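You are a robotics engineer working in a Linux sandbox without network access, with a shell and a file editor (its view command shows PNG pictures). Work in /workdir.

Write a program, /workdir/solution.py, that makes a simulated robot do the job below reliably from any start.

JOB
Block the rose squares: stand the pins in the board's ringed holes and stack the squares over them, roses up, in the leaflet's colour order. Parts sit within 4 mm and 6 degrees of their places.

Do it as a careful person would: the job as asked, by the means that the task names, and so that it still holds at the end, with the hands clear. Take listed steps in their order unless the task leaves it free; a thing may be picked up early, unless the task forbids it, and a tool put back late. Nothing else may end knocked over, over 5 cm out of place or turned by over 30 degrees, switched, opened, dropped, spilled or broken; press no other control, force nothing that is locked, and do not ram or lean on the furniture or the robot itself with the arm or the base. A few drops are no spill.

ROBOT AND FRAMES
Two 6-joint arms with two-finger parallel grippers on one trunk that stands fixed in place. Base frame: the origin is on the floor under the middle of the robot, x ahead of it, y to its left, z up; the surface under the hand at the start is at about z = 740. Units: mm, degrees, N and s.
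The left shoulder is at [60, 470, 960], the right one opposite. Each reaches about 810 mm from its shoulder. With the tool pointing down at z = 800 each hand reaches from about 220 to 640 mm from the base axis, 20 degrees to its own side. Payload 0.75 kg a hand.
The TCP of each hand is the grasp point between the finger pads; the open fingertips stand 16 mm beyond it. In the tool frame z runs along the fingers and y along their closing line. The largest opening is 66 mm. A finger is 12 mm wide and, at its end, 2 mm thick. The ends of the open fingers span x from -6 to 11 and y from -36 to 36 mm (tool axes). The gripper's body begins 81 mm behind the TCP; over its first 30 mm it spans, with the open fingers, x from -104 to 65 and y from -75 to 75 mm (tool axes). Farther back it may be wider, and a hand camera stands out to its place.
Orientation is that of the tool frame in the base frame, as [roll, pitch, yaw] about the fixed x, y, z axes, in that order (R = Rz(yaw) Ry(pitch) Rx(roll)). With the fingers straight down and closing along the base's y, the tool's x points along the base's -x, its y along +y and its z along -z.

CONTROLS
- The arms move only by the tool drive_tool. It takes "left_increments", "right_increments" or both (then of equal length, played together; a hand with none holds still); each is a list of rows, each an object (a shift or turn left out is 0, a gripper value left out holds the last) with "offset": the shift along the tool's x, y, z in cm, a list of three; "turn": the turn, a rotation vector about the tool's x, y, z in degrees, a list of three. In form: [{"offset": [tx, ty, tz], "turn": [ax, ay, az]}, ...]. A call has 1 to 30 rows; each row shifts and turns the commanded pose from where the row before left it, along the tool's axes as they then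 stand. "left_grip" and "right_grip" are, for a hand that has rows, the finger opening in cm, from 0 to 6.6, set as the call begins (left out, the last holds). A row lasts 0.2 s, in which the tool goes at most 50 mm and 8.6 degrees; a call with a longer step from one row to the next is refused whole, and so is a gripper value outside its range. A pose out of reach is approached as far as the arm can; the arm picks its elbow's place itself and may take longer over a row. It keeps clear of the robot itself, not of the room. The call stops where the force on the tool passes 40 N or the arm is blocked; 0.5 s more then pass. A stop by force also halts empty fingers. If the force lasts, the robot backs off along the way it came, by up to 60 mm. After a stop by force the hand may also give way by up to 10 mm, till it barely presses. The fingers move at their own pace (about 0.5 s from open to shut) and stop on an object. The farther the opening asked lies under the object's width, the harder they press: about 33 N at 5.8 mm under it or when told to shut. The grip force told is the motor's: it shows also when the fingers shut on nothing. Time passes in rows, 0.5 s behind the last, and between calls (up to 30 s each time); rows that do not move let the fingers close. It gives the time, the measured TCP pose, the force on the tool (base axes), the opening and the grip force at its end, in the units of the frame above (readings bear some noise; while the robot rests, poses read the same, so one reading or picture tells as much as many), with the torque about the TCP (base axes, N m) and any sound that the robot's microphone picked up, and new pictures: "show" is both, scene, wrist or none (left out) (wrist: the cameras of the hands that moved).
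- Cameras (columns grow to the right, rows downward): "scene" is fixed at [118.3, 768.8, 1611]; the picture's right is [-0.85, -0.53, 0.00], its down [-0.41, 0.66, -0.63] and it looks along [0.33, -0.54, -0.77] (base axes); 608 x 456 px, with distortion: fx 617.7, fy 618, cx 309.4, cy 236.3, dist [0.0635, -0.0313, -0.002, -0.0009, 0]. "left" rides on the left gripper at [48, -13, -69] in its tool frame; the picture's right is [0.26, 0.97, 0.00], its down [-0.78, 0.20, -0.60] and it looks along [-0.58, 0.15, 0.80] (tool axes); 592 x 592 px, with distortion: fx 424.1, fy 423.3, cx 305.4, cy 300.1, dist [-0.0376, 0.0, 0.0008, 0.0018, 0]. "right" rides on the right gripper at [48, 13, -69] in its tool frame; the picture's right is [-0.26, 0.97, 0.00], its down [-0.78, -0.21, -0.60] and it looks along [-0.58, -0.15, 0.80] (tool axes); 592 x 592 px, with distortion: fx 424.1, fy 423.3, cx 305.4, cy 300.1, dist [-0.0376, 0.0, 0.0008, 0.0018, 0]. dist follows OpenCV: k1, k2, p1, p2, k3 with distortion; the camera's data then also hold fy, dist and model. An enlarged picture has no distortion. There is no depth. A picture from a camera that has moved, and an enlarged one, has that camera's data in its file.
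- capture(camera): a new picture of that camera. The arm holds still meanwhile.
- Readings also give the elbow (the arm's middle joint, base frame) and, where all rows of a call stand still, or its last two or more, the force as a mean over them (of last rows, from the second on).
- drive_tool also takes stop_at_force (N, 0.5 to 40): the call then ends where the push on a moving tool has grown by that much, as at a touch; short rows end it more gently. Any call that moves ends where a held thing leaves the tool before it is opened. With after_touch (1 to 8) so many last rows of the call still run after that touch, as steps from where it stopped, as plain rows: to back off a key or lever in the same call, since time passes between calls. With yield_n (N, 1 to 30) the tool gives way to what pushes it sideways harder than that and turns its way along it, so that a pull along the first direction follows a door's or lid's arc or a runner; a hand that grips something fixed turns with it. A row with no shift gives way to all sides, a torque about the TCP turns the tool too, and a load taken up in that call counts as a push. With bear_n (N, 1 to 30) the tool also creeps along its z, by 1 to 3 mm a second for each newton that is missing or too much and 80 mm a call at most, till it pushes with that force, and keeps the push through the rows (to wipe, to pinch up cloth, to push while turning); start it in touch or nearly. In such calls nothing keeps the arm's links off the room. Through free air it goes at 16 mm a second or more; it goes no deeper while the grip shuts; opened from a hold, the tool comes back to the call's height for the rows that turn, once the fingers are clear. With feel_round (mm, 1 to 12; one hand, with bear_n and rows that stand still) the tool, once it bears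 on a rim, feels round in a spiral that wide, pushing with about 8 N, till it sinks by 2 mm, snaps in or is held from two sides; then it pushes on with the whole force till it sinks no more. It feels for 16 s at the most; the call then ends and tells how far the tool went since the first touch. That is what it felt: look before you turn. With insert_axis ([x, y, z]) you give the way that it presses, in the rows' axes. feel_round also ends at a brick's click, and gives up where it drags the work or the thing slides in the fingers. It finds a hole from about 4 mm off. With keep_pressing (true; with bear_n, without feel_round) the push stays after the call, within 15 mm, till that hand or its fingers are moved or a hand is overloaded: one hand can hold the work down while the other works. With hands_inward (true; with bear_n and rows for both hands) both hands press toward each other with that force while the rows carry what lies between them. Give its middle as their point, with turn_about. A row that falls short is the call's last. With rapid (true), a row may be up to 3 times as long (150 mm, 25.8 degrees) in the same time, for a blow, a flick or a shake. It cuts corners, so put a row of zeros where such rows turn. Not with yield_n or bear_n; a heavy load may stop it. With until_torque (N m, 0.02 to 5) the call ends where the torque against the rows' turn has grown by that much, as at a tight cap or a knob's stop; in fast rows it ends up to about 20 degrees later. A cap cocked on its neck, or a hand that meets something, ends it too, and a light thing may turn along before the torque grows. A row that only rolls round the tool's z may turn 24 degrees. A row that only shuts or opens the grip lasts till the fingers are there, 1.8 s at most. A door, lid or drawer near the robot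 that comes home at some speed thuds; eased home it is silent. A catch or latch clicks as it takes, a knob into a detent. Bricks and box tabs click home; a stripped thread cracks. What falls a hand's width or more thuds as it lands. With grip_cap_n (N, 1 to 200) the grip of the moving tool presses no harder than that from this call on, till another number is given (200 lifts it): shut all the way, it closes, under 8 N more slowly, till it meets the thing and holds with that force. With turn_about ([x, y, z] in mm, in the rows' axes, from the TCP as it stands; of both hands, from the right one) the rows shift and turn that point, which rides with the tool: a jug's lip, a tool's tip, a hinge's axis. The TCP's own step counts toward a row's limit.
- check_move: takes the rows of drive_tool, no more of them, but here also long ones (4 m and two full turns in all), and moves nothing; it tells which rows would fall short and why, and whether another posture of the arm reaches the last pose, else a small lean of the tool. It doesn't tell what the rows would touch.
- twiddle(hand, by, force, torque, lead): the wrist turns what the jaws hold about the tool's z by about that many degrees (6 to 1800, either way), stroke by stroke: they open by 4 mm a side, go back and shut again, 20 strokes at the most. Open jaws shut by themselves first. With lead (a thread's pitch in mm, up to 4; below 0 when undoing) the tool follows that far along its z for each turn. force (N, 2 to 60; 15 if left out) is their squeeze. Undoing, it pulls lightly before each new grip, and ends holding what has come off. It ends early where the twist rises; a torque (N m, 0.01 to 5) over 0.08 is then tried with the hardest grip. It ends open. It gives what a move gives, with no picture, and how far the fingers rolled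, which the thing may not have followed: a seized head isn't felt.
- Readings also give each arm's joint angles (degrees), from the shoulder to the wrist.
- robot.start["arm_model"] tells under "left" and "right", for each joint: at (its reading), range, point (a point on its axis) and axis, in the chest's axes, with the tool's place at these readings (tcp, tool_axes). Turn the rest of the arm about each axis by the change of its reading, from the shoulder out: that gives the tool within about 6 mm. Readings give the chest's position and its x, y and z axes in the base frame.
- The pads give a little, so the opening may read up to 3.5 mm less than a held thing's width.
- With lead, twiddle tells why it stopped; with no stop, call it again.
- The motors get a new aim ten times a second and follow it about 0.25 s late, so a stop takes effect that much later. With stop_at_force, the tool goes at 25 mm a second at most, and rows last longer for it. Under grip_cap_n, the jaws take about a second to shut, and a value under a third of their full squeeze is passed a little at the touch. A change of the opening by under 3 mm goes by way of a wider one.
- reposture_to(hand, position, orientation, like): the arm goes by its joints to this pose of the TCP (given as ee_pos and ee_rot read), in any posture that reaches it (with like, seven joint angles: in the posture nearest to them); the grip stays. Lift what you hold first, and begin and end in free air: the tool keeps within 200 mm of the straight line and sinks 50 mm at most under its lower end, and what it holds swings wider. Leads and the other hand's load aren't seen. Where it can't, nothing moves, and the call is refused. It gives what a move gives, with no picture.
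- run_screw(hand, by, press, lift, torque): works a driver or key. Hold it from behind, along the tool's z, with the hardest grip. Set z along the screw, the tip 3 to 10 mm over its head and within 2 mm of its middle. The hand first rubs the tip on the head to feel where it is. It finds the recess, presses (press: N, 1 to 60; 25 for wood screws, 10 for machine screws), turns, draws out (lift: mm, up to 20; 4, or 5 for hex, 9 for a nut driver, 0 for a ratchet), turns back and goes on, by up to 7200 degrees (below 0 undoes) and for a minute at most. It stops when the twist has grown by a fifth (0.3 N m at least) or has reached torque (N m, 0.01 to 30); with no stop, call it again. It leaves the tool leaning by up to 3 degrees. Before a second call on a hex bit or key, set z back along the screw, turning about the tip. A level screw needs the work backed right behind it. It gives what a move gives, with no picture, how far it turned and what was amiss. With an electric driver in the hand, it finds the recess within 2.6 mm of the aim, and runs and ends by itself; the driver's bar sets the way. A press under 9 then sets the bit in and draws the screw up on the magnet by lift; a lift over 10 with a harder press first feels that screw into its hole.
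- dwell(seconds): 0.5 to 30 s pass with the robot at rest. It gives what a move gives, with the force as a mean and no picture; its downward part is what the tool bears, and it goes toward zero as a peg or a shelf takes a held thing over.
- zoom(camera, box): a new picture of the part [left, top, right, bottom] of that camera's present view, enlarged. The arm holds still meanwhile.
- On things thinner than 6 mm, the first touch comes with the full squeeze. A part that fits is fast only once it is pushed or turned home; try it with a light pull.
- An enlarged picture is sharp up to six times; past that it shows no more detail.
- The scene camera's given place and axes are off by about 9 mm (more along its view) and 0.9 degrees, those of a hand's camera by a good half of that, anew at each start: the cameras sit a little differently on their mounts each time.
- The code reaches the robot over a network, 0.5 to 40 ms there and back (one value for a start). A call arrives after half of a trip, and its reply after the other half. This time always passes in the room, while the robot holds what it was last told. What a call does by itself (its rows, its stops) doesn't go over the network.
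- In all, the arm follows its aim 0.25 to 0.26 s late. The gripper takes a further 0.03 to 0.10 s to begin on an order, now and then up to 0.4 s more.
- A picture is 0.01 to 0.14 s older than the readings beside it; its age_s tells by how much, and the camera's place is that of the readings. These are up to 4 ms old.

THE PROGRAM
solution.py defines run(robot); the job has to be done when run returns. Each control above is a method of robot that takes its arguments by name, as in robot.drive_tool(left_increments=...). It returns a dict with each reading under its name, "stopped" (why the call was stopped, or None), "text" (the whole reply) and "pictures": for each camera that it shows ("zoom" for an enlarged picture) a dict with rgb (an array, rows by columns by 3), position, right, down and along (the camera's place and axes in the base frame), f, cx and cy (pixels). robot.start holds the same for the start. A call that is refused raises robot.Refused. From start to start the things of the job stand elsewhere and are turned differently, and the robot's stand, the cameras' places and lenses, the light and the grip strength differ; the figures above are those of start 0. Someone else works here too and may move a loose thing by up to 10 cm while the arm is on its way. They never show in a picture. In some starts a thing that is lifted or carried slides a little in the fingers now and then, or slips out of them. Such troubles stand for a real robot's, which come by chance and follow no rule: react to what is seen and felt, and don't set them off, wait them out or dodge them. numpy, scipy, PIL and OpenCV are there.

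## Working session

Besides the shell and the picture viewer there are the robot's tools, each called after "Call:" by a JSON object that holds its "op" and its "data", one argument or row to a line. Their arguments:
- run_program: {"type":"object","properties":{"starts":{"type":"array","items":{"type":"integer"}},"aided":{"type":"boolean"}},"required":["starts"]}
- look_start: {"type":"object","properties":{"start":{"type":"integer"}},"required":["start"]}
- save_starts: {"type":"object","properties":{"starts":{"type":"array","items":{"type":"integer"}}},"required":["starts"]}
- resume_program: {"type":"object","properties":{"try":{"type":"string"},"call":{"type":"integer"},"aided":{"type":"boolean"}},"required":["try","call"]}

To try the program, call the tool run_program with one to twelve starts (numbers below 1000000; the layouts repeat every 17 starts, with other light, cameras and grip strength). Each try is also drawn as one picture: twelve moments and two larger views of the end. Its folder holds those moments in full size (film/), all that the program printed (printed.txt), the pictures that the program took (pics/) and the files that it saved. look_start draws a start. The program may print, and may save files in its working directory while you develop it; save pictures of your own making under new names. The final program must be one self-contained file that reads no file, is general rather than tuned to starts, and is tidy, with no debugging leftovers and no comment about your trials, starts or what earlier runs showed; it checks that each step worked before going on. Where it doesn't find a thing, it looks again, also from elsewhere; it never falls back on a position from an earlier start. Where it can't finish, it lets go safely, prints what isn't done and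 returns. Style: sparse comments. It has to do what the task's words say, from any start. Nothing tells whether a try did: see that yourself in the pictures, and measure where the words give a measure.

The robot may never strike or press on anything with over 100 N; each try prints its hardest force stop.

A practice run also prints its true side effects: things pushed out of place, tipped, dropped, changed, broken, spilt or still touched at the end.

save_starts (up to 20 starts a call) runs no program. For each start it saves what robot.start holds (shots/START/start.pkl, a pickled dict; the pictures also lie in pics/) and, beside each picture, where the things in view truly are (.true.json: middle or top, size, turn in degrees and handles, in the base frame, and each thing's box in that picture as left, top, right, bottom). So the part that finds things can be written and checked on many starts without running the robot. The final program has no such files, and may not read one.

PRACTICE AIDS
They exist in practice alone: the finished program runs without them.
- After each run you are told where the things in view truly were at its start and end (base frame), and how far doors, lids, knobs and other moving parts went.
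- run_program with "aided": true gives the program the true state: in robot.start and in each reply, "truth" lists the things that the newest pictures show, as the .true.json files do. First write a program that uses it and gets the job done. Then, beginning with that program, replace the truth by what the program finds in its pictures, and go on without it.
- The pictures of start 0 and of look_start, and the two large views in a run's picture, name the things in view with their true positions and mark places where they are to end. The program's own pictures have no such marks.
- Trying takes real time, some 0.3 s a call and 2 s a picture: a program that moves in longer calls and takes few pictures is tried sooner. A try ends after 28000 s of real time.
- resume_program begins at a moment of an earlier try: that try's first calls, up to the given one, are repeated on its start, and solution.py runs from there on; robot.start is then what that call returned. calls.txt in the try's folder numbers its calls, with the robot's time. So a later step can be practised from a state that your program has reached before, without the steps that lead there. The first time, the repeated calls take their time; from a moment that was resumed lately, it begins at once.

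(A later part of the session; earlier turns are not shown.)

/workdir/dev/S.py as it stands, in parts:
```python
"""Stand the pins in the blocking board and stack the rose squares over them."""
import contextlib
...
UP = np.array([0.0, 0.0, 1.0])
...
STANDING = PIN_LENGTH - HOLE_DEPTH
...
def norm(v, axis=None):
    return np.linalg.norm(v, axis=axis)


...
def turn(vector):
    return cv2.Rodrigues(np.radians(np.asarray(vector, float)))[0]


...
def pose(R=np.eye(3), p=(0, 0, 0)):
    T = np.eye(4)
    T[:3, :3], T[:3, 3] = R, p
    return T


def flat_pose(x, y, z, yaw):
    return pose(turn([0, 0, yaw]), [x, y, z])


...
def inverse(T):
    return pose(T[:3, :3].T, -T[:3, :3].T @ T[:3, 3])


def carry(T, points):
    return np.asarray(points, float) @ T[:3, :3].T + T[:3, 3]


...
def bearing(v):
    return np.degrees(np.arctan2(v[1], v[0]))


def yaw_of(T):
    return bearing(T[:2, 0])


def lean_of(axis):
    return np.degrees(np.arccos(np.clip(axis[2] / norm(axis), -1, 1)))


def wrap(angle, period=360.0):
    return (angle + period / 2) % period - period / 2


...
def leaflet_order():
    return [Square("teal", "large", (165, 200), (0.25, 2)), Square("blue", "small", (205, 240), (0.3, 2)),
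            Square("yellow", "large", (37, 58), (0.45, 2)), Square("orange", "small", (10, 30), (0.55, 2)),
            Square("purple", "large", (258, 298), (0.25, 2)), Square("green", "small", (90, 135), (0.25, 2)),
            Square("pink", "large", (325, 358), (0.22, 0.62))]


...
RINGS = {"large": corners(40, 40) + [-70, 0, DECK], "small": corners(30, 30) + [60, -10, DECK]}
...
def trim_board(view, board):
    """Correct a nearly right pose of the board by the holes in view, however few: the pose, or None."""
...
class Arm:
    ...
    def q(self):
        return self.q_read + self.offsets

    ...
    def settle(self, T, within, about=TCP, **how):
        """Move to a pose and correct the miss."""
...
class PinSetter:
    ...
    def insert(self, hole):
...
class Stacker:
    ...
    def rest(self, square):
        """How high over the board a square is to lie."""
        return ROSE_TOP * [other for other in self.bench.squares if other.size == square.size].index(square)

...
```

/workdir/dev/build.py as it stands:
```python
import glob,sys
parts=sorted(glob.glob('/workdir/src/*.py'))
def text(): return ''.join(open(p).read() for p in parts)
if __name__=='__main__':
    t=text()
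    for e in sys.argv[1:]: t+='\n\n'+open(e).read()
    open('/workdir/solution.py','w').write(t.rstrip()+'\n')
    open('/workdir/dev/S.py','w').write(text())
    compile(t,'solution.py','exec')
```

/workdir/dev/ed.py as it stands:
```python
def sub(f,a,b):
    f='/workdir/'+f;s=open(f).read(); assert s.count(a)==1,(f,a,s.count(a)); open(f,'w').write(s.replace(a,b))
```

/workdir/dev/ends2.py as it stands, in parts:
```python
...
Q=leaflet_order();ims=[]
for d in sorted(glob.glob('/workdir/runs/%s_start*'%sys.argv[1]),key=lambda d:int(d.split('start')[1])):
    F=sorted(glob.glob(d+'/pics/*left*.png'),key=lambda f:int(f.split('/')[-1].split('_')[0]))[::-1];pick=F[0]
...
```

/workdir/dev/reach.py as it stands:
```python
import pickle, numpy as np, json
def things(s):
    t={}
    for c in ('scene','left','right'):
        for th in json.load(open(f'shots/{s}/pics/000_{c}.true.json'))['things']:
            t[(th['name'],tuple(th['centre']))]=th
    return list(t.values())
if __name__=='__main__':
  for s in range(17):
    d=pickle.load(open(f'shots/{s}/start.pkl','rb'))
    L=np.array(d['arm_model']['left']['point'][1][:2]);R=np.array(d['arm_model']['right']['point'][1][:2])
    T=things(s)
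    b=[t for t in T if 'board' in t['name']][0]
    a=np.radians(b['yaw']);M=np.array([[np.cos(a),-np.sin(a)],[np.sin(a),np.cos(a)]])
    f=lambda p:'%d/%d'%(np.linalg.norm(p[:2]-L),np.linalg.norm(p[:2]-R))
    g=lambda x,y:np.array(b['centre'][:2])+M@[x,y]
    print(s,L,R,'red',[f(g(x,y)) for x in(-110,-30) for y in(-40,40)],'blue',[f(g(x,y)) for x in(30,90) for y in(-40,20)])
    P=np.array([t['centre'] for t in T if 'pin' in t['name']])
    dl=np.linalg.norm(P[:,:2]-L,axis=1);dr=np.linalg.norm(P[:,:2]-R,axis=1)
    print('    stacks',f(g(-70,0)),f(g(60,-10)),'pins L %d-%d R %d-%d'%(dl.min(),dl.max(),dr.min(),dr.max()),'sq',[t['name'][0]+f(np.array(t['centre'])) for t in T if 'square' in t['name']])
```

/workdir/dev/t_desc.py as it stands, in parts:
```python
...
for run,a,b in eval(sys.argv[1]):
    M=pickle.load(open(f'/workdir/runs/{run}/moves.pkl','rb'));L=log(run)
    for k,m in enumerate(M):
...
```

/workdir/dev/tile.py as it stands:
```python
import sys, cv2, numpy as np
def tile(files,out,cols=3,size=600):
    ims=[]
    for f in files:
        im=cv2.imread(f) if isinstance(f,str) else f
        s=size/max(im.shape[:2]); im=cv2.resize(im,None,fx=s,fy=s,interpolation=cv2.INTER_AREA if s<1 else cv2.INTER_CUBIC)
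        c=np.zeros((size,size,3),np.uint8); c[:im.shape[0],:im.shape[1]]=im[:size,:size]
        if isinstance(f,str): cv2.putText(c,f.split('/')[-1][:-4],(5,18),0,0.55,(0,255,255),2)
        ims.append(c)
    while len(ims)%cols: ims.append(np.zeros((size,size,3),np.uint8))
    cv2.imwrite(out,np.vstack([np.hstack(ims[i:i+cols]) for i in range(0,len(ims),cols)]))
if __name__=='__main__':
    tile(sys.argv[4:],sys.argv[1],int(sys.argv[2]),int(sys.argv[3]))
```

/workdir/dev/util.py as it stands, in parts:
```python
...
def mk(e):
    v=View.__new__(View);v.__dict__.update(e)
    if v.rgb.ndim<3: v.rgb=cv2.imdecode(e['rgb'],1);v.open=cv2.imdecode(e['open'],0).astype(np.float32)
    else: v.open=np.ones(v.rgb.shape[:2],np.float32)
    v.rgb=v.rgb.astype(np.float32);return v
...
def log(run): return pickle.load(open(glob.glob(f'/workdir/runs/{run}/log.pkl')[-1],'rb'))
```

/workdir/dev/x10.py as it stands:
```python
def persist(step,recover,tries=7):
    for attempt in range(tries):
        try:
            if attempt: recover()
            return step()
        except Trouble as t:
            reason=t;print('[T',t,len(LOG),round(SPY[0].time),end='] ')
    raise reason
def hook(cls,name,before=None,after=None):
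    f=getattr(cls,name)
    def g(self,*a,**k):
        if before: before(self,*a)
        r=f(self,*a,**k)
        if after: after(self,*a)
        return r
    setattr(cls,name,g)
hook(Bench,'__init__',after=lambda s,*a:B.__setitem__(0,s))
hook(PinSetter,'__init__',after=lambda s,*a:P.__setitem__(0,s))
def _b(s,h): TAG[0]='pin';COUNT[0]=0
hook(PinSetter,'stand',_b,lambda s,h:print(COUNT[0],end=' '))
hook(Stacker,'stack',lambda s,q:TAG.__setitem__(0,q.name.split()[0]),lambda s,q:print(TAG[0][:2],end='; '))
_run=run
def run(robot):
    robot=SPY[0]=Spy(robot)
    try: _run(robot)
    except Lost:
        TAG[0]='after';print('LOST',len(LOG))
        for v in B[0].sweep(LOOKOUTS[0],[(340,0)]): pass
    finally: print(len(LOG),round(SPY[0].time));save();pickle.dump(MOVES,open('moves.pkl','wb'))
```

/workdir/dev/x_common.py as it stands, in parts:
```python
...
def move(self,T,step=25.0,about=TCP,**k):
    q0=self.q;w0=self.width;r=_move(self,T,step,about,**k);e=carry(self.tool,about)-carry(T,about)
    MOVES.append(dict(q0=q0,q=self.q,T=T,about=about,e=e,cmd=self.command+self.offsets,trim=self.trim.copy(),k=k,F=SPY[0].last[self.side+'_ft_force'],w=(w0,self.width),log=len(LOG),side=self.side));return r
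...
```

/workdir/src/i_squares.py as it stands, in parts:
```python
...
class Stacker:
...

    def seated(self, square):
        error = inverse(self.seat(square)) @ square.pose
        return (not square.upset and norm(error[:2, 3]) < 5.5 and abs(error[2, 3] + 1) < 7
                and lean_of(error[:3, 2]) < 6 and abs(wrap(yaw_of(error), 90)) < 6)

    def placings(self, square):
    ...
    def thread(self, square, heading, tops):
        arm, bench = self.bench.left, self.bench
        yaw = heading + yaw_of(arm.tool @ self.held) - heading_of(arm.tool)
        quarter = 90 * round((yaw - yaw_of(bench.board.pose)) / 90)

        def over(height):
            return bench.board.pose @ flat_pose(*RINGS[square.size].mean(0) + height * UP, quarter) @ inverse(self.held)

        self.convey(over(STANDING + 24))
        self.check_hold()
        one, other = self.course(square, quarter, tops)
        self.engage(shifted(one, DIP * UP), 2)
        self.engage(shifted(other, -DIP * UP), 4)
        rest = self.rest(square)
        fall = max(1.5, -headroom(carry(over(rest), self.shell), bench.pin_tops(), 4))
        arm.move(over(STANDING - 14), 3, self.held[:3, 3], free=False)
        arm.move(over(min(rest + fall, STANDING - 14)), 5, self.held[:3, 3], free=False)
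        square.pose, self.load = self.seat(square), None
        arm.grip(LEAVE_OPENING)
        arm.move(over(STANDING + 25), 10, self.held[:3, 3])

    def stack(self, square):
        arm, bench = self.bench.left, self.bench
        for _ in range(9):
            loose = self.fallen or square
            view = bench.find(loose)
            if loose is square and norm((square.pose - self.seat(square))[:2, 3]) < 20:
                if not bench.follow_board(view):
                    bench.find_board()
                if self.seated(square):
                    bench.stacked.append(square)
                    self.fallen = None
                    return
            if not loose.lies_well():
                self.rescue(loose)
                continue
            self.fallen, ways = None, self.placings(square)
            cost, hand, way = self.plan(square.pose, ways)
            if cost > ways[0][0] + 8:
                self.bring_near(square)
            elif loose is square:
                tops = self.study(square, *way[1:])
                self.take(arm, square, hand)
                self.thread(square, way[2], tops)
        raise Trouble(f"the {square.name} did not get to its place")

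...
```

View /workdir/dev/t1.png

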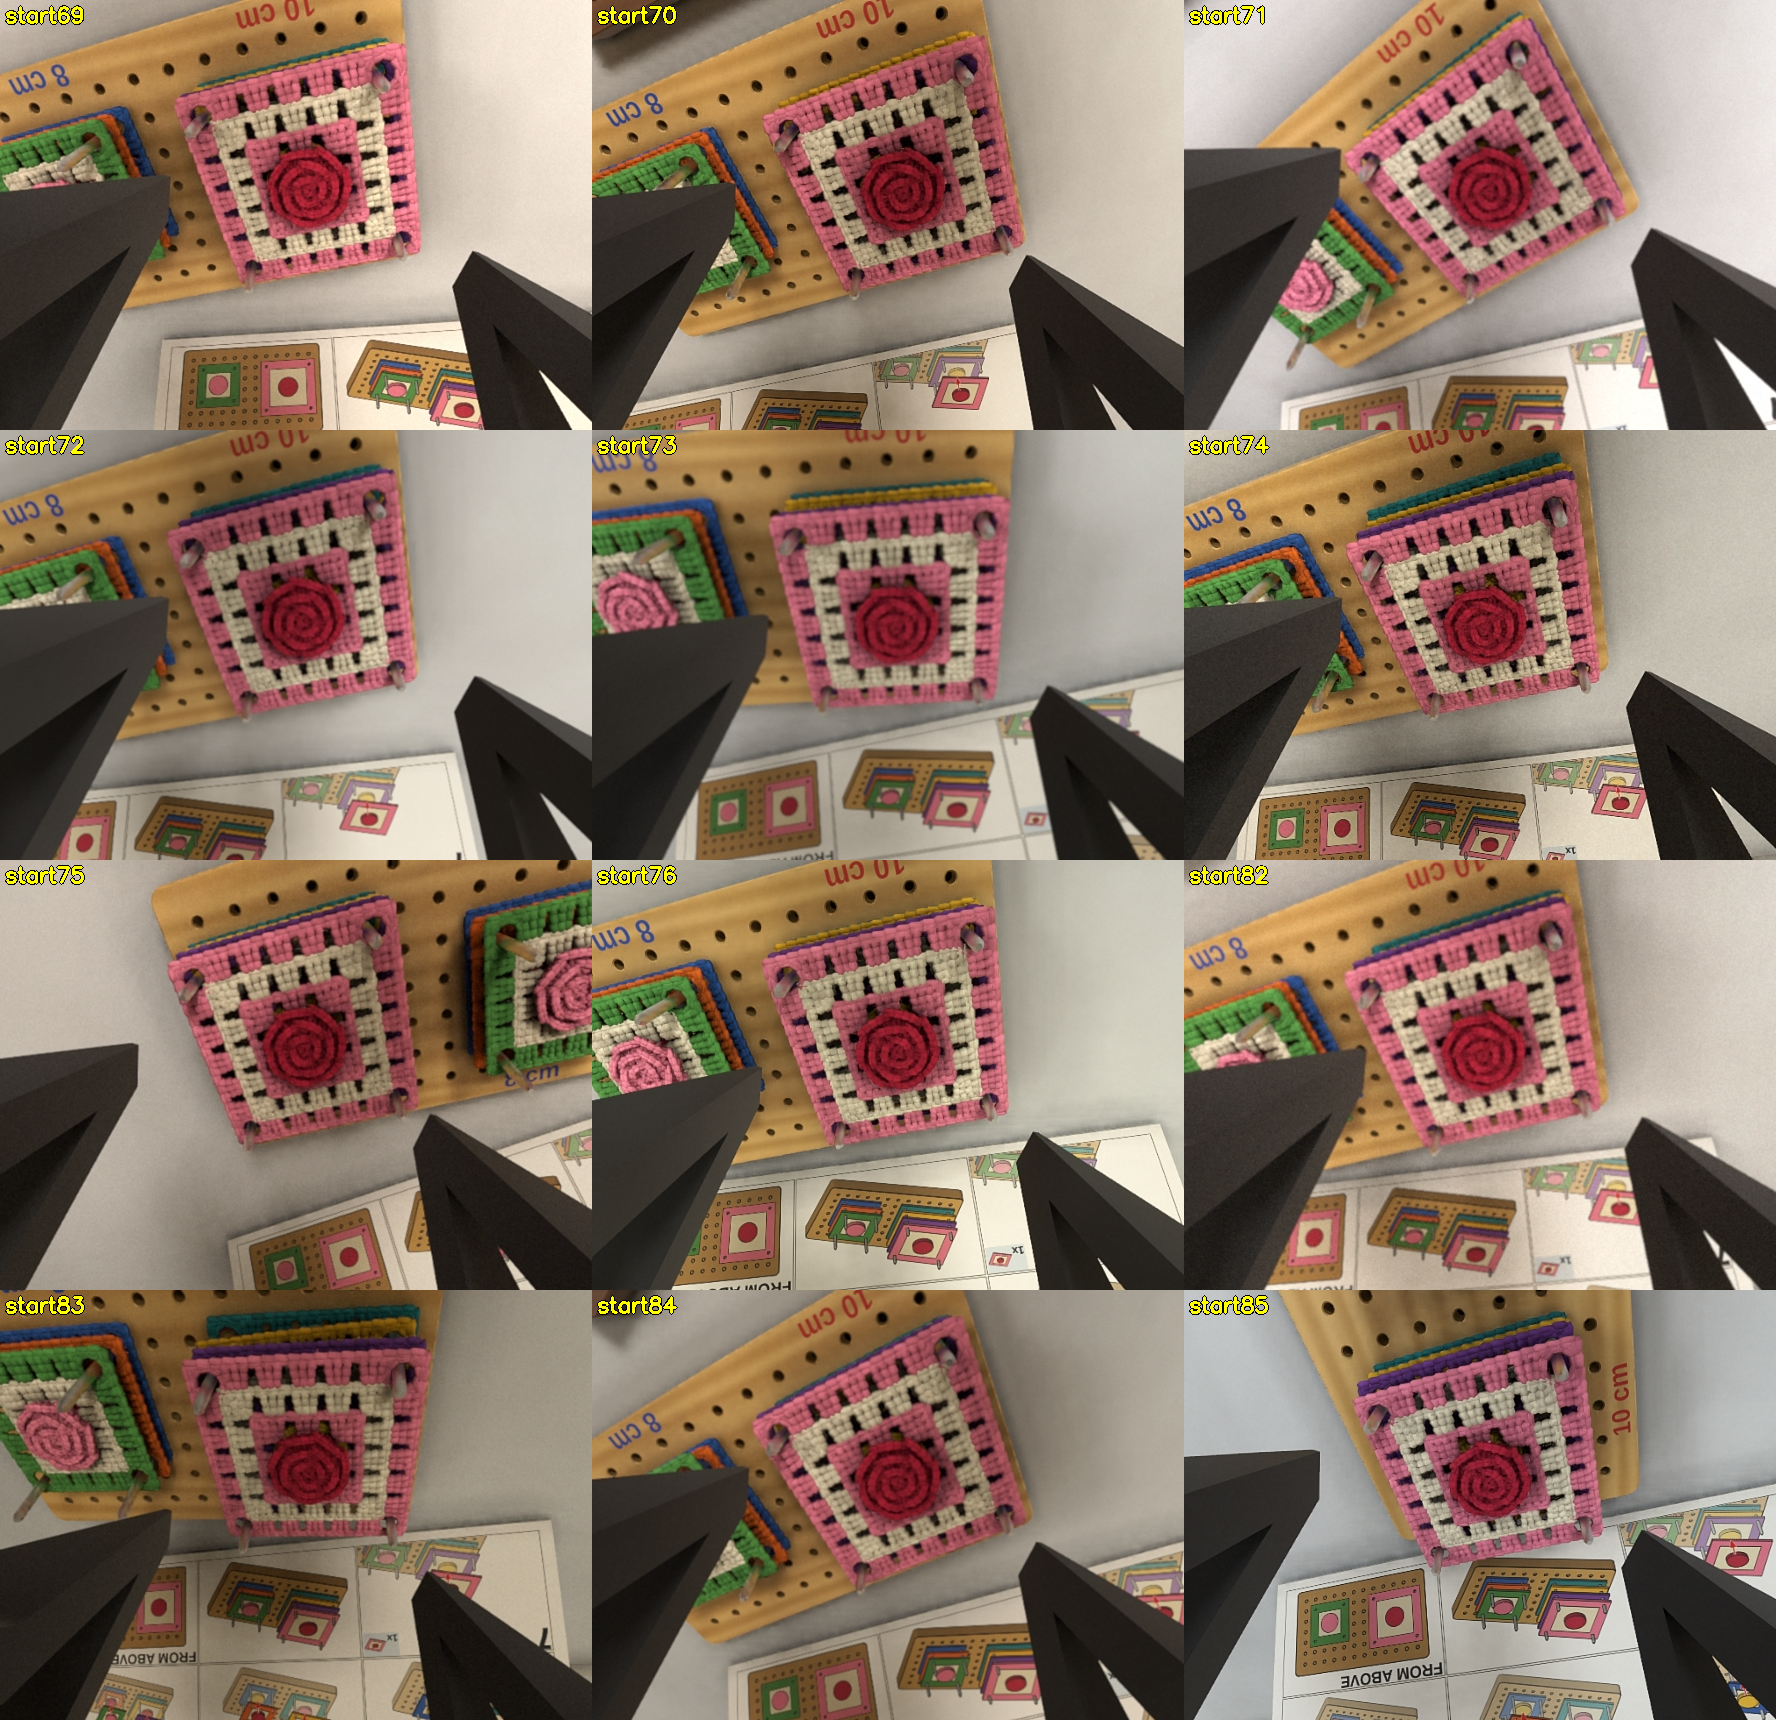

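```bash
cd /workdir; cat dev/util.py; ls runs/036*/ | head -12; ls -d runs/03[56]*; cat src/b_cam.py
```

```text
import pickle,sys,glob,time; sys.path.insert(0,'/workdir/dev')
from S import *
from reach import things
from tile import tile
np.set_printoptions(precision=2,suppress=True,linewidth=200)
def mk(e):
    v=View.__new__(View);v.__dict__.update(e)
    if v.rgb.ndim<3: v.rgb=cv2.imdecode(e['rgb'],1);v.open=cv2.imdecode(e['open'],0).astype(np.float32)
    else: v.open=np.ones(v.rgb.shape[:2],np.float32)
    v.rgb=v.rgb.astype(np.float32);return v
def bgr(v): return np.ascontiguousarray(np.clip(v.rgb,0,255).astype(np.uint8)[...,::-1])
def dots(im,px,c=(0,255,0),r=1):
    for p in np.reshape(px,(-1,2)): cv2.circle(im,(int(np.clip(p[0],-1e4,1e4)*16),int(np.clip(p[1],-1e4,1e4)*16)),r*16,c,-1,cv2.LINE_AA,4)
    return im
def label(im,s): cv2.putText(im,str(s),(5,22),0,.7,(0,0,0),4);cv2.putText(im,str(s),(5,22),0,.7,(0,255,255),2);return im
class Fake:
    def __init__(s,n): s.start=pickle.load(open(f'/workdir/shots/{n%17}/start.pkl','rb'))
def log(run): return pickle.load(open(glob.glob(f'/workdir/runs/{run}/log.pkl')[-1],'rb'))
runs/036_start38/:
calls.txt
film
film.png
log.pkl
moves.pkl
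pics
printed.txt
solution.py

runs/036_start39/:
calls.txt
runs/035_start34
runs/035_start35
runs/035_start36
runs/035_start37
runs/035_start38
runs/035_start39
runs/035_start40
runs/035_start41
runs/035_start42
runs/035_start44
runs/035_start45
runs/035_start46
runs/036_start38
runs/036_start39
runs/036_start47
runs/036_start48
runs/036_start49
runs/036_start50
runs/036_start51
runs/036_start52
runs/036_start53
runs/036_start54
runs/036_start55
runs/036_start56
# ---------------------------------------------------------------- pictures

def white_of(rgb):
    pixels = rgb.reshape(-1, 3)[::7].astype(float)
    top = pixels.max(1)
    pixels = pixels[(top > 80) & (top < 250) & (pixels.min(1) > 0.7 * top)]
    return np.median(pixels / pixels.mean(1, keepdims=True), 0) if len(pixels) > 200 else np.ones(3)


def sample(image, pixels):
    pixels = np.clip(pixels, -1e4, 1e4).astype(np.float32)
    return cv2.remap(image, pixels[..., 0], pixels[..., 1], cv2.INTER_LINEAR, borderValue=0)


def chroma(rgb):
    r, g, b = np.moveaxis(np.log(rgb + 12), -1, 0)
    return np.stack([r - g, b - (r + g) / 2], -1)


class View:
    """A picture with its lens and the best known pose of its camera."""

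    def __init__(self, picture, white=1.0):
        self.rgb = np.ascontiguousarray(picture["rgb"] / white, np.float32)
        self.open = np.ones(self.rgb.shape[:2], np.float32)
        u, _, vt = np.linalg.svd(np.array([picture["right"], picture["down"], picture["along"]], float).T)
        self.pose = pose(u @ vt, picture["position"])
        self.K = np.array([[picture["f"], 0, picture["cx"]],
                           [0, picture.get("fy", picture["f"]), picture["cy"]], [0, 0, 1.0]])
        self.dist = np.array(picture.get("dist", np.zeros(5)), float)

    @property
    def eye(self):
        return self.pose[:3, 3]

    def project(self, local):
        z = np.maximum(local[..., 2], 1e-3)
        x, y = local[..., 0] / z, local[..., 1] / z
        k1, k2, p1, p2, k3 = self.dist
        r = np.minimum(x * x + y * y, 1.5)
        gain = 1 + r * (k1 + r * (k2 + r * k3))
        u = x * gain + 2 * p1 * x * y + p2 * (r + 2 * x * x)
        v = y * gain + p1 * (r + 2 * y * y) + 2 * p2 * x * y
        return np.stack([self.K[0, 0] * u + self.K[0, 2], self.K[1, 1] * v + self.K[1, 2]], -1)

    def pixels(self, points):
        return self.project(carry(inverse(self.pose), points))

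    def pale(self):
        """1 where the picture is as light and colourless as the table."""
        top = self.rgb.max(2)
        return ((self.rgb.min(2) > 0.7 * top) & (top > 0.4 * np.percentile(top, 85))).astype(np.float32)

    def cover(self, points):
        """Mark what a convex body hides."""
        local = carry(inverse(self.pose), points)
        if (local[:, 2] > 5).any():
            hull = cv2.convexHull(self.project(local[local[:, 2] > 5]).astype(np.int32))
            cv2.fillConvexPoly(self.open, hull, 0)
            cv2.polylines(self.open, [hull], True, 0, int(self.K[0, 0] / 60))

    def plan(self, frame, half, scale, image=None):
        """The picture laid flat on the xy plane of a frame, at scale pixels a millimetre."""
        xs, ys = (np.arange(-h * scale, h * scale + 1) / scale for h in half)
        T = inverse(self.pose) @ frame
        local = xs[None, :, None] * T[:3, 0] + ys[:, None, None] * T[:3, 1] + T[:3, 3]
        return sample(self.rgb if image is None else image, self.project(local))

    def locate(self, points, pixels, guess):
        """The pose of a thing whose points lie at these pixels."""
        T = inverse(self.pose) @ guess
        r, t = cv2.solvePnPRefineLM(np.ascontiguousarray(points), np.ascontiguousarray(pixels), self.K,
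                                    self.dist, cv2.Rodrigues(T[:3, :3])[0], T[:3, 3:].copy())
        return self.pose @ pose(cv2.Rodrigues(r)[0], t.ravel())
```

```bash
cd /workdir; cat > dev/t_seat.py <<'E'
from util import *
Q={q.name.split()[0]:q for q in leaflet_order()};rest=dict(teal=0,blue=0,yellow=15,orange=15,purple=30,green=30,pink=45)
R=[]
for d in sorted(sum((glob.glob('/workdir/runs/%s_start*'%r) for r in sys.argv[1].split(',')),[])):
    try: L=pickle.load(open(d+'/log.pkl','rb'));M=pickle.load(open(d+'/moves.pkl','rb'))
    except Exception: continue
    for i,m in enumerate(M[:-1]):
        if m['w'][1]>25 and m['w'][1]<40 and 44<M[i+1]['w'][0]<48 and m['log']<len(L):
            e=L[m['log']];n=e['tag']
            if n not in Q or not e.get('fits'): continue
            f=[x[2] for x in e['fits'] if x[2] is not None and x[0].startswith(n)]
            if not f: continue
            B=trim_board(mk(e),e['board'])
            if B is None: continue
            seat=B@pose(p=RINGS[Q[n].size].mean(0)+rest[n]*UP)
            a=bearing(seat[:3,3]-[60,470,960]);Z=turn([0,0,-a])
            v=Z@(f[0][:3,3]-seat[:3,3]);h=Z@m['e'];goal=Z@(carry(m['T'],m['about'])-seat[:3,3])
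            t=[x for x in L[min(m['log']+1,len(L)-1)]['truth']+e['truth'] if 'square' in x['name'] and abs(x['centre'][2]-772-rest[n])<4 and Q[n].size in x['name']]
            b=[x for x in e['truth'] if x['name']=='blocking board'];tr=np.full(3,np.nan)
            if t and b:
                tr=Z@(np.array(t[0]['centre'])-carry(flat_pose(*b[0]['centre'],b[0]['yaw']),RINGS[Q[n].size].mean(0)))
            R.append([list(Q).index(n),*v,*h,*goal,*tr[:2],norm(Z@(B-e['board'])[:3,3])])
R=np.array(R);pickle.dump(R,open('/tmp/R.pkl','wb'))
for k,n in enumerate(Q):
    r=R[R[:,0]==k];f=lambda c:'%s+-%s'%(np.nanmean(r[:,c],0).round(1),np.nanstd(r[:,c],0).round(1))
    print('%-6s'%n,len(r),'seen',f([1,2,3]),'hand',f([4,5,6]),'goal',f([7,8,9]),'true',f([10,11]),'max %.1f %.1f'%(norm(r[:,1:3],1).max(),np.nanmax(norm(r[:,10:12],1))))
ok=~np.isnan(R[:,10]);r=R[ok];print('seen-true',(r[:,1:3]-r[:,10:12]).mean(0),(r[:,1:3]-r[:,10:12]).std(0))
for k in range(7):
    r=R[ok&(R[:,0]==k)];print(k,'corr true~hand',[round(np.corrcoef(r[:,10+j],r[:,4+j]+r[:,7+j])[0,1],2) for j in(0,1)])
E
time python3 dev/t_seat.py 035,036
```

```text
teal   23 seen [-0.  -0.  -2.6]+-[1.1 0.7 0.4] hand [-0.7 -0.1 -1.2]+-[1.  0.6 0.8] goal [ 0.  -0.   2.2]+-[0.2 0.2 1.9] true [-1.  -0.5]+-[1.2 0.9] max 2.9 2.9
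blue   23 seen [ 0.4 -0.1 -2.9]+-[1.  1.  0.5] hand [-0.2 -0.1 -1.1]+-[0.8 1.1 1.3] goal [ 0.1 -0.1 30. ]+-[0.2 0.3 9.5] true [-1.1 -0.6]+-[0.8 1.3] max 2.8 3.2
yellow 23 seen [-0.1 -0.  -1.1]+-[0.8 0.9 0.3] hand [-0.2  0.  -0.4]+-[0.9 0.7 1.5] goal [ 0.2 -0.   1.3]+-[0.2 0.3 0.3] true [-0.7 -0.2]+-[0.9 1. ] max 2.1 2.9
orange 23 seen [ 0.  -0.1 -2.1]+-[0.9 0.6 0.7] hand [-0.6 -0.  -1.2]+-[0.7 0.5 2. ] goal [ 0.  -0.1 13.5]+-[0.3 0.2 9.1] true [-1.4 -0.5]+-[1.2 0.8] max 2.0 3.1
purple 23 seen [ 0.   0.1 -1.3]+-[0.9 0.6 0.3] hand [-0.3  0.1 -0.6]+-[0.9 0.5 1.1] goal [ 0.3 -0.1  1.4]+-[0.3 0.3 0.3] true [-0.6 -0.3]+-[1.1 1. ] max 2.0 3.7
green  23 seen [-0.   0.1 -2.6]+-[0.9 0.8 0.6] hand [-0.6  0.3 -1.1]+-[0.8 0.7 1.2] goal [0.1 0.1 5.5]+-[0.2 0.3 3.2] true [-1.4 -0.2]+-[1.2 0.9] max 2.0 3.7
pink   24 seen [-1.1 -0.1  0. ]+-[2.5 1.1 2.2] hand [-0.4  0.1 -0.6]+-[1.2 0.7 1.5] goal [0.1 0.2 1.6]+-[0.3 0.4 0.4] true [-1.1 -0.1]+-[1. 1.] max 12.8 3.7
seen-true [1.   0.35] [0.74 0.52]
0 corr true~hand [np.float64(0.9), np.float64(0.72)]
1 corr true~hand [np.float64(0.75), np.float64(0.85)]
2 corr true~hand [np.float64(0.87), np.float64(0.72)]
3 corr true~hand [np.float64(0.68), np.float64(0.68)]
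4 corr true~hand [np.float64(0.83), np.float64(0.39)]
5 corr true~hand [np.float64(0.8), np.float64(0.73)]
6 corr true~hand [np.float64(0.78), np.float64(0.81)]
real	0m31.503s
user	0m30.096s
sys	0m2.708s
```

```bash
cd /workdir; sed -i 's|v=Z@(f\[0\]\[:3,3\]-seat\[:3,3\]);|at=f[0][:3,3];ray=at-mk(e).eye;dz=(at-seat[:3,3])[2];v=Z@(at-ray*dz/ray[2]-seat[:3,3]);v[2]=dz;|' dev/t_seat.py; python3 dev/t_seat.py 035,036 | head -8; python3 - <<'E'
import pickle,numpy as np
np.set_printoptions(precision=1,suppress=True,linewidth=200)
R=pickle.load(open('/tmp/R.pkl','rb'));n=np.linalg.norm(R[:,1:3],axis=1)
print(np.c_[R[:,[0,1,2,3,10,11]],n][np.argsort(-n)[:8]])
E
```

```text
teal   23 seen [-1.1 -0.3 -2.6]+-[1.1 0.7 0.4] hand [-0.7 -0.1 -1.2]+-[1.  0.6 0.8] goal [ 0.  -0.   2.2]+-[0.2 0.2 1.9] true [-1.  -0.5]+-[1.2 0.9] max 3.2 2.9
blue   23 seen [-1.1 -0.4 -2.9]+-[0.7 1.  0.5] hand [-0.2 -0.1 -1.1]+-[0.8 1.1 1.3] goal [ 0.1 -0.1 30. ]+-[0.2 0.3 9.5] true [-1.1 -0.6]+-[0.8 1.3] max 2.6 3.2
yellow 23 seen [-0.5 -0.1 -1.1]+-[0.8 0.9 0.3] hand [-0.2  0.  -0.4]+-[0.9 0.7 1.5] goal [ 0.2 -0.   1.3]+-[0.2 0.3 0.3] true [-0.7 -0.2]+-[0.9 1. ] max 2.5 2.9
orange 23 seen [-1.2 -0.3 -2.1]+-[0.9 0.7 0.7] hand [-0.6 -0.  -1.2]+-[0.7 0.5 2. ] goal [ 0.  -0.1 13.5]+-[0.3 0.2 9.1] true [-1.4 -0.5]+-[1.2 0.8] max 3.5 3.1
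purple 23 seen [-0.5 -0.1 -1.3]+-[0.9 0.6 0.3] hand [-0.3  0.1 -0.6]+-[0.9 0.5 1.1] goal [ 0.3 -0.1  1.4]+-[0.3 0.3 0.3] true [-0.6 -0.3]+-[1.1 1. ] max 2.5 3.7
green  23 seen [-1.4 -0.1 -2.6]+-[1.  0.8 0.6] hand [-0.6  0.3 -1.1]+-[0.8 0.7 1.2] goal [0.1 0.1 5.5]+-[0.2 0.3 3.2] true [-1.4 -0.2]+-[1.2 0.9] max 3.8 3.7
pink   24 seen [-1.2 -0.1  0. ]+-[1.8 1.  2.2] hand [-0.4  0.1 -0.6]+-[1.2 0.7 1.5] goal [0.1 0.2 1.6]+-[0.3 0.4 0.4] true [-1.1 -0.1]+-[1. 1.] max 9.3 3.7
seen-true [0.1  0.15] [0.51 0.51]
[[ 6.  -8.8 -3.  10.4  nan  nan  9.3]
 [ 5.  -3.6 -1.1 -3.  -3.6 -1.   3.8]
 [ 3.  -3.5 -0.  -2.4 -2.9 -0.3  3.5]
 [ 0.  -3.2 -0.5 -3.  -2.7 -0.4  3.2]
 [ 5.  -2.6 -1.6 -3.5 -3.2 -1.   3.1]
 [ 5.  -3.  -0.1 -2.9 -2.4 -0.4  3. ]
 [ 5.  -2.8  0.4 -2.6 -2.4 -0.2  2.8]
 [ 6.  -2.7 -0.4 -0.5 -3.6 -0.9  2.8]]
```

```bash
cd /workdir; cat > /tmp/e4.py <<'E'
import sys;sys.path.insert(0,'dev')
from ed import sub
f='src/i_squares.py'
sub(f,'''    def seated(self, square):
        error = inverse(self.seat(square)) @ square.pose
        return (not square.upset and norm(error[:2, 3]) < 5.5 and abs(error[2, 3] + 1) < 7
                and lean_of(error[:3, 2]) < 6 and abs(wrap(yaw_of(error), 90)) < 6)
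''','''    def seated(self, square, eye):
        """A picture tells depth poorly, so the square's miss is read where the line of sight meets its seat."""
        error = inverse(self.seat(square)) @ square.pose
        at, ray = error[:3, 3], error[:3, 3] - carry(inverse(self.seat(square)), eye)
        return (not square.upset and norm(at - at[2] * ray / ray[2]) < 4 and abs(at[2] + 1) < 7
                and lean_of(error[:3, 2]) < 6 and abs(wrap(yaw_of(error), 90)) < 6)
''')
sub(f,'if self.seated(square):','if self.seated(square, view.eye):')
sub(f,'fall = max(1.5, -headroom','fall = max(3, -headroom')
sub(f,'''arm.move(over(min(rest + fall, STANDING - 14)), 5, self.held[:3, 3], free=False)''','''arm.settle(over(min(rest + fall, STANDING - 14)), 0.8, self.held[:3, 3], step=5, free=False)''')
E
python3 /tmp/e4.py; python3 dev/build.py dev/x_common.py dev/x10.py
```

```text
(no output)
```

Call:
{"op": "run_program", "data": {
  "starts": [83,69,74,84],
  "aided": true
}}

```text
start 83: the program ran to its end; ended at 938 s after 695 calls; force stops 2, the hardest at 40 N; side effects: blocking orange is still touched; picture: runs/043_start83/film.png
truly, at the start (base frame, mm): blocking board middle [644.0, 103.0, 752.0], turned -99.0 degrees; blocking pin middle [413.0, 172.0, 789.0], turned -86.0 degrees; blocking pin middle [449.0, 174.0, 789.0], turned -86.0 degrees; blocking pin middle [416.0, 132.0, 789.0], turned -86.0 degrees; blocking pin middle [452.0, 134.0, 789.0], turned -86.0 degrees; large rose square middle [461.0, 292.0, 747.0], turned -109.0 degrees; large rose square middle [667.0, -132.0, 747.0], turned -116.0 degrees; large rose square middle [654.0, 342.0, 747.0], turned -157.0 degrees; large rose square middle [487.0, -124.0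, 747.0], turned 20.0 degrees; blocking pin middle [419.0, 92.0, 789.0], turned -86.0 degrees; blocking pin middle [455.0, 94.0, 789.0], turned -86.0 degrees; blocking pin middle [422.0, 52.0, 789.0], turned -86.0 degrees; blocking pin middle [458.0, 55.0, 789.0], turned -86.0 degrees; small rose square middle [428.0, -265.0, 747.0], turned -59.0 degrees; small rose square middle [493.0, 479.0, 747.0], turned 84.0 degrees; small rose square middle [625.0, -292.0, 747.0], turned 5.0 degrees
truly, at the end (base frame, mm): blocking board middle [634.0, 112.0, 752.0], turned -96.0 degrees; blocking pin middle [598.0, 146.0, 789.0], turned -81.0 degrees; blocking pin middle [678.0, 138.0, 790.0], turned -78.0 degrees; blocking pin middle [686.0, 216.0, 790.0], turned -66.0 degrees; blocking pin middle [607.0, 225.0, 789.0], turned -69.0 degrees; large rose square middle [641.0, 182.0, 772.0], turned 174.0 degrees; large rose square middle [641.0, 181.0, 787.0], turned -96.0 degrees; large rose square middle [654.0, 342.0, 747.0], turned -157.0 degrees; large rose square middle [474.0, 272.0, 747.0], turned -1.0 degrees; blocking pin middle [644.0, 20.0, 789.0], turned -78.0 degrees; blocking pin middle [650.0, 81.0, 790.0], turned -81.0 degrees; blocking pin middle [585.0, 27.0, 790.0], turned -82.0 degrees; blocking pin middle [590.0, 86.0, 790.0], turned -82.0 degrees; small rose square middle [616.0, 55.0, 772.0], turned -6.0 degrees; small rose square middle [311.0, 462.0, 1012.0], turned 132.0 degrees; small rose square middle [625.0, -292.0, 747.0], turned 5.0 degrees
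1 1 1 1 1 1 1 1 te; >r blue bl; (slid 107 [ 2 -3  5] [0 0 0]) >l pink >r yellow ye; (slid 129 [ 1 -1  0] [0 0 5]) (slid 132 [0 0 0] [-3 -2  0]) STOPPED drive_tool stopped in row 4 (left hand): the force  133 665 [T the left hand did not get to its place 133 844] STOPPED drive_tool stopped in row 2 (left hand): the force  133 666 >l orange [T the left hand did not get to its place 133 855] >l orange [T the left hand did not get to its place 133 863] >l orange [T the left hand did not get to its place 133 869] >l orange [T the left hand did not get to its place 133 882] >l orange [T the left hand did not get to its place 133 900] >l orange [T the left hand did not get to its place 133 916] Not done, as the left hand did not get to its place. Pins still to stand: 0. Still to stack: orange square, purple square, green square, pink square.
>l orange 133 938

start 69: the program ran to its end; ended at 1020 s after 837 calls; force stops 0; side effects: none; picture: runs/043_start69/film.png
truly, at the start (base frame, mm): blocking board middle [571.0, 190.0, 752.0], turned -85.0 degrees; blocking pin middle [367.0, 350.0, 789.0], turned -100.0 degrees; blocking pin middle [402.0, 344.0, 789.0], turned -100.0 degrees; blocking pin middle [359.0, 311.0, 789.0], turned -100.0 degrees; blocking pin middle [395.0, 304.0, 789.0], turned -100.0 degrees; large rose square middle [394.0, 464.0, 747.0], turned 98.0 degrees; large rose square middle [529.0, -19.0, 747.0], turned -171.0 degrees; large rose square middle [629.0, 443.0, 747.0], turned -76.0 degrees; large rose square middle [392.0, -2.0, 747.0], turned 71.0 degrees; blocking pin middle [352.0, 271.0, 789.0], turned -100.0 degrees; blocking pin middle [387.0, 265.0, 789.0], turned -100.0 degrees; blocking pin middle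 [345.0, 232.0, 789.0], turned -100.0 degrees; blocking pin middle [380.0, 226.0, 789.0], turned -100.0 degrees; small rose square middle [438.0, -166.0, 747.0], turned 121.0 degrees; small rose square middle [552.0, 599.0, 747.0], turned 36.0 degrees; small rose square middle [665.0, -163.0, 747.0], turned 90.0 degrees
truly, at the end (base frame, mm): blocking board middle [571.0, 190.0, 752.0], turned -85.0 degrees; blocking pin middle [608.0, 223.0, 790.0], turned -101.0 degrees; blocking pin middle [522.0, 297.0, 789.0], turned -100.0 degrees; blocking pin middle [602.0, 304.0, 789.0], turned -91.0 degrees; blocking pin middle [593.0, 162.0, 789.0], turned -103.0 degrees; large rose square middle [564.0, 260.0, 772.0], turned 95.0 degrees; large rose square middle [564.0, 261.0, 787.0], turned -175.0 degrees; large rose square middle [564.0, 260.0, 802.0], turned -85.0 degrees; large rose square middle [564.0, 261.0, 817.0], turned 95.0 degrees; blocking pin middle [529.0, 217.0, 789.0], turned -100.0 degrees; blocking pin middle [538.0, 97.0, 789.0], turned -109.0 degrees; blocking pin middle [598.0, 102.0, 789.0], turned -94.0 degrees; blocking pin middle [533.0, 157.0, 789.0], turned -99.0 degrees; small rose square middle [565.0, 130.0, 772.0], turned -175.0 degrees; small rose square middle [565.0, 130.0, 787.0], turned 5.0 degrees; small rose square middle [564.0, 130.0, 802.0], turned 95.0 degrees
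1 1 1 2 1 1 2 1 (slid 87 [ 1 -1  0] [-5 -7  0]) te; (slid 95 [4 1 0] [0 1 0]) >r blue bl; ye; or; pu; (slid 137 [3 1 1] [0 0 0]) >r green gr; (slid 154 [-1 -1  0] [-4  4 -1]) (slid 155 [0 0 0] [-4  3  0]) (slid 156 [-1 -1  0] [-6  4  0]) [T the pink square has turned in the fingers 158 952] >l pink pi; Done: the pins stand in the ringed holes and the squares are stacked over them.
168 1020

start 74: the program ran to its end; ended at 1021 s after 811 calls; force stops 0; side effects: none; picture: runs/043_start74/film.png
truly, at the start (base frame, mm): blocking board middle [633.0, 98.0, 752.0], turned -88.0 degrees; blocking pin middle [388.0, 89.0, 789.0], turned -87.0 degrees; blocking pin middle [424.0, 91.0, 789.0], turned -87.0 degrees; blocking pin middle [390.0, 49.0, 789.0], turned -87.0 degrees; blocking pin middle [426.0, 51.0, 789.0], turned -87.0 degrees; large rose square middle [456.0, 240.0, 747.0], turned -29.0 degrees; large rose square middle [648.0, -191.0, 747.0], turned -19.0 degrees; large rose square middle [680.0, 309.0, 747.0], turned -18.0 degrees; large rose square middle [436.0, -146.0, 747.0], turned -1.0 degrees; blocking pin middle [392.0, 9.0, 789.0], turned -87.0 degrees; blocking pin middle [428.0, 11.0, 789.0], turned -87.0 degrees; blocking pin middle [394.0, -31.0, 789.0], turned -87.0 degrees; blocking pin middle [430.0, -29.0, 789.0], turned -87.0 degrees; small rose square middle [435.0, -336.0, 747.0], turned -147.0 degrees; small rose square middle [591.0, 451.0, 747.0], turned -174.0 degrees; small rose square middle [609.0, -338.0, 747.0], turned 92.0 degrees
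truly, at the end (base frame, mm): blocking board middle [617.0, 110.0, 752.0], turned -88.0 degrees; blocking pin middle [576.0, 139.0, 789.0], turned -73.0 degrees; blocking pin middle [655.0, 142.0, 790.0], turned -72.0 degrees; blocking pin middle [652.0, 222.0, 790.0], turned -65.0 degrees; blocking pin middle [572.0, 218.0, 790.0], turned -69.0 degrees; large rose square middle [614.0, 179.0, 772.0], turned 2.0 degrees; large rose square middle [613.0, 181.0, 787.0], turned 2.0 degrees; large rose square middle [614.0, 180.0, 802.0], turned 2.0 degrees; large rose square middle [614.0, 179.0, 817.0], turned 2.0 degrees; blocking pin middle [639.0, 22.0, 789.0], turned -73.0 degrees; blocking pin middle [637.0, 82.0, 789.0], turned -74.0 degrees; blocking pin middle [579.0, 19.0, 790.0], turned -80.0 degrees; blocking pin middle [577.0, 79.0, 790.0], turned -78.0 degrees; small rose square middle [607.0, 50.0, 772.0], turned -88.0 degrees; small rose square middle [608.0, 50.0, 787.0], turned 92.0 degrees; small rose square middle [608.0, 50.0, 802.0], turned -178.0 degrees
1 1 1 1 1 1 1 1 te; >l pink >r blue bl; >r yellow ye; or; pu; >r green (slid 148 [-1 -3  2] [0 0 0]) gr; pi; Done: the pins stand in the ringed holes and the squares are stacked over them.
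163 1021

start 84: the program ran to its end; ended at 1017 s after 825 calls; force stops 0; side effects: none; picture: runs/043_start84/film.png
truly, at the start (base frame, mm): blocking board middle [534.0, 73.0, 752.0], turned -84.0 degrees; blocking pin middle [306.0, 124.0, 789.0], turned -64.0 degrees; blocking pin middle [338.0, 140.0, 789.0], turned -64.0 degrees; blocking pin middle [324.0, 89.0, 789.0], turned -64.0 degrees; blocking pin middle [356.0, 104.0, 789.0], turned -64.0 degrees; large rose square middle [340.0, 308.0, 747.0], turned -65.0 degrees; large rose square middle [612.0, -143.0, 747.0], turned -170.0 degrees; large rose square middle [480.0, 296.0, 747.0], turned -101.0 degrees; large rose square middle [370.0, -156.0, 747.0], turned 125.0 degrees; blocking pin middle [342.0, 53.0, 789.0], turned -64.0 degrees; blocking pin middle [374.0, 69.0, 789.0], turned -64.0 degrees; blocking pin middle [359.0, 17.0, 789.0], turned -64.0 degrees; blocking pin middle [391.0, 33.0, 789.0], turned -64.0 degrees; small rose square middle [330.0, -330.0, 747.0], turned 75.0 degrees; small rose square middle [478.0, 426.0, 747.0], turned 78.0 degrees; small rose square middle [532.0, -281.0, 747.0], turned -72.0 degrees
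truly, at the end (base frame, mm): blocking board middle [534.0, 73.0, 752.0], turned -84.0 degrees; blocking pin middle [570.0, 108.0, 789.0], turned -45.0 degrees; blocking pin middle [561.0, 187.0, 789.0], turned -43.0 degrees; blocking pin middle [491.0, 99.0, 789.0], turned -51.0 degrees; blocking pin middle [482.0, 178.0, 789.0], turned -49.0 degrees; large rose square middle [526.0, 143.0, 772.0], turned -84.0 degrees; large rose square middle [526.0, 143.0, 787.0], turned -83.0 degrees; large rose square middle [525.0, 142.0, 802.0], turned -84.0 degrees; large rose square middle [524.0, 140.0, 817.0], turned -173.0 degrees; blocking pin middle [564.0, -14.0, 789.0], turned -54.0 degrees; blocking pin middle [557.0, 46.0, 789.0], turned -51.0 degrees; blocking pin middle [497.0, 39.0, 789.0], turned -57.0 degrees; small rose square middle [530.0, 13.0, 772.0], turned 96.0 degrees; small rose square middle [530.0, 12.0, 787.0], turned 96.0 degrees; small rose square middle [530.0, 13.0, 802.0], turned 6.0 degrees; mobile spiral middle [369.0, -498.0, 754.0], turned -90.0 degrees
1 1 1 1 1 1 1 1 [T the teal square is not where it was 79 439] (moved teal square 80 [-6 85]) te; >r blue bl; >l pink >r yellow ye; or; pu; >r green gr; pi; Done: the pins stand in the ringed holes and the squares are stacked over them.
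168 1017
```

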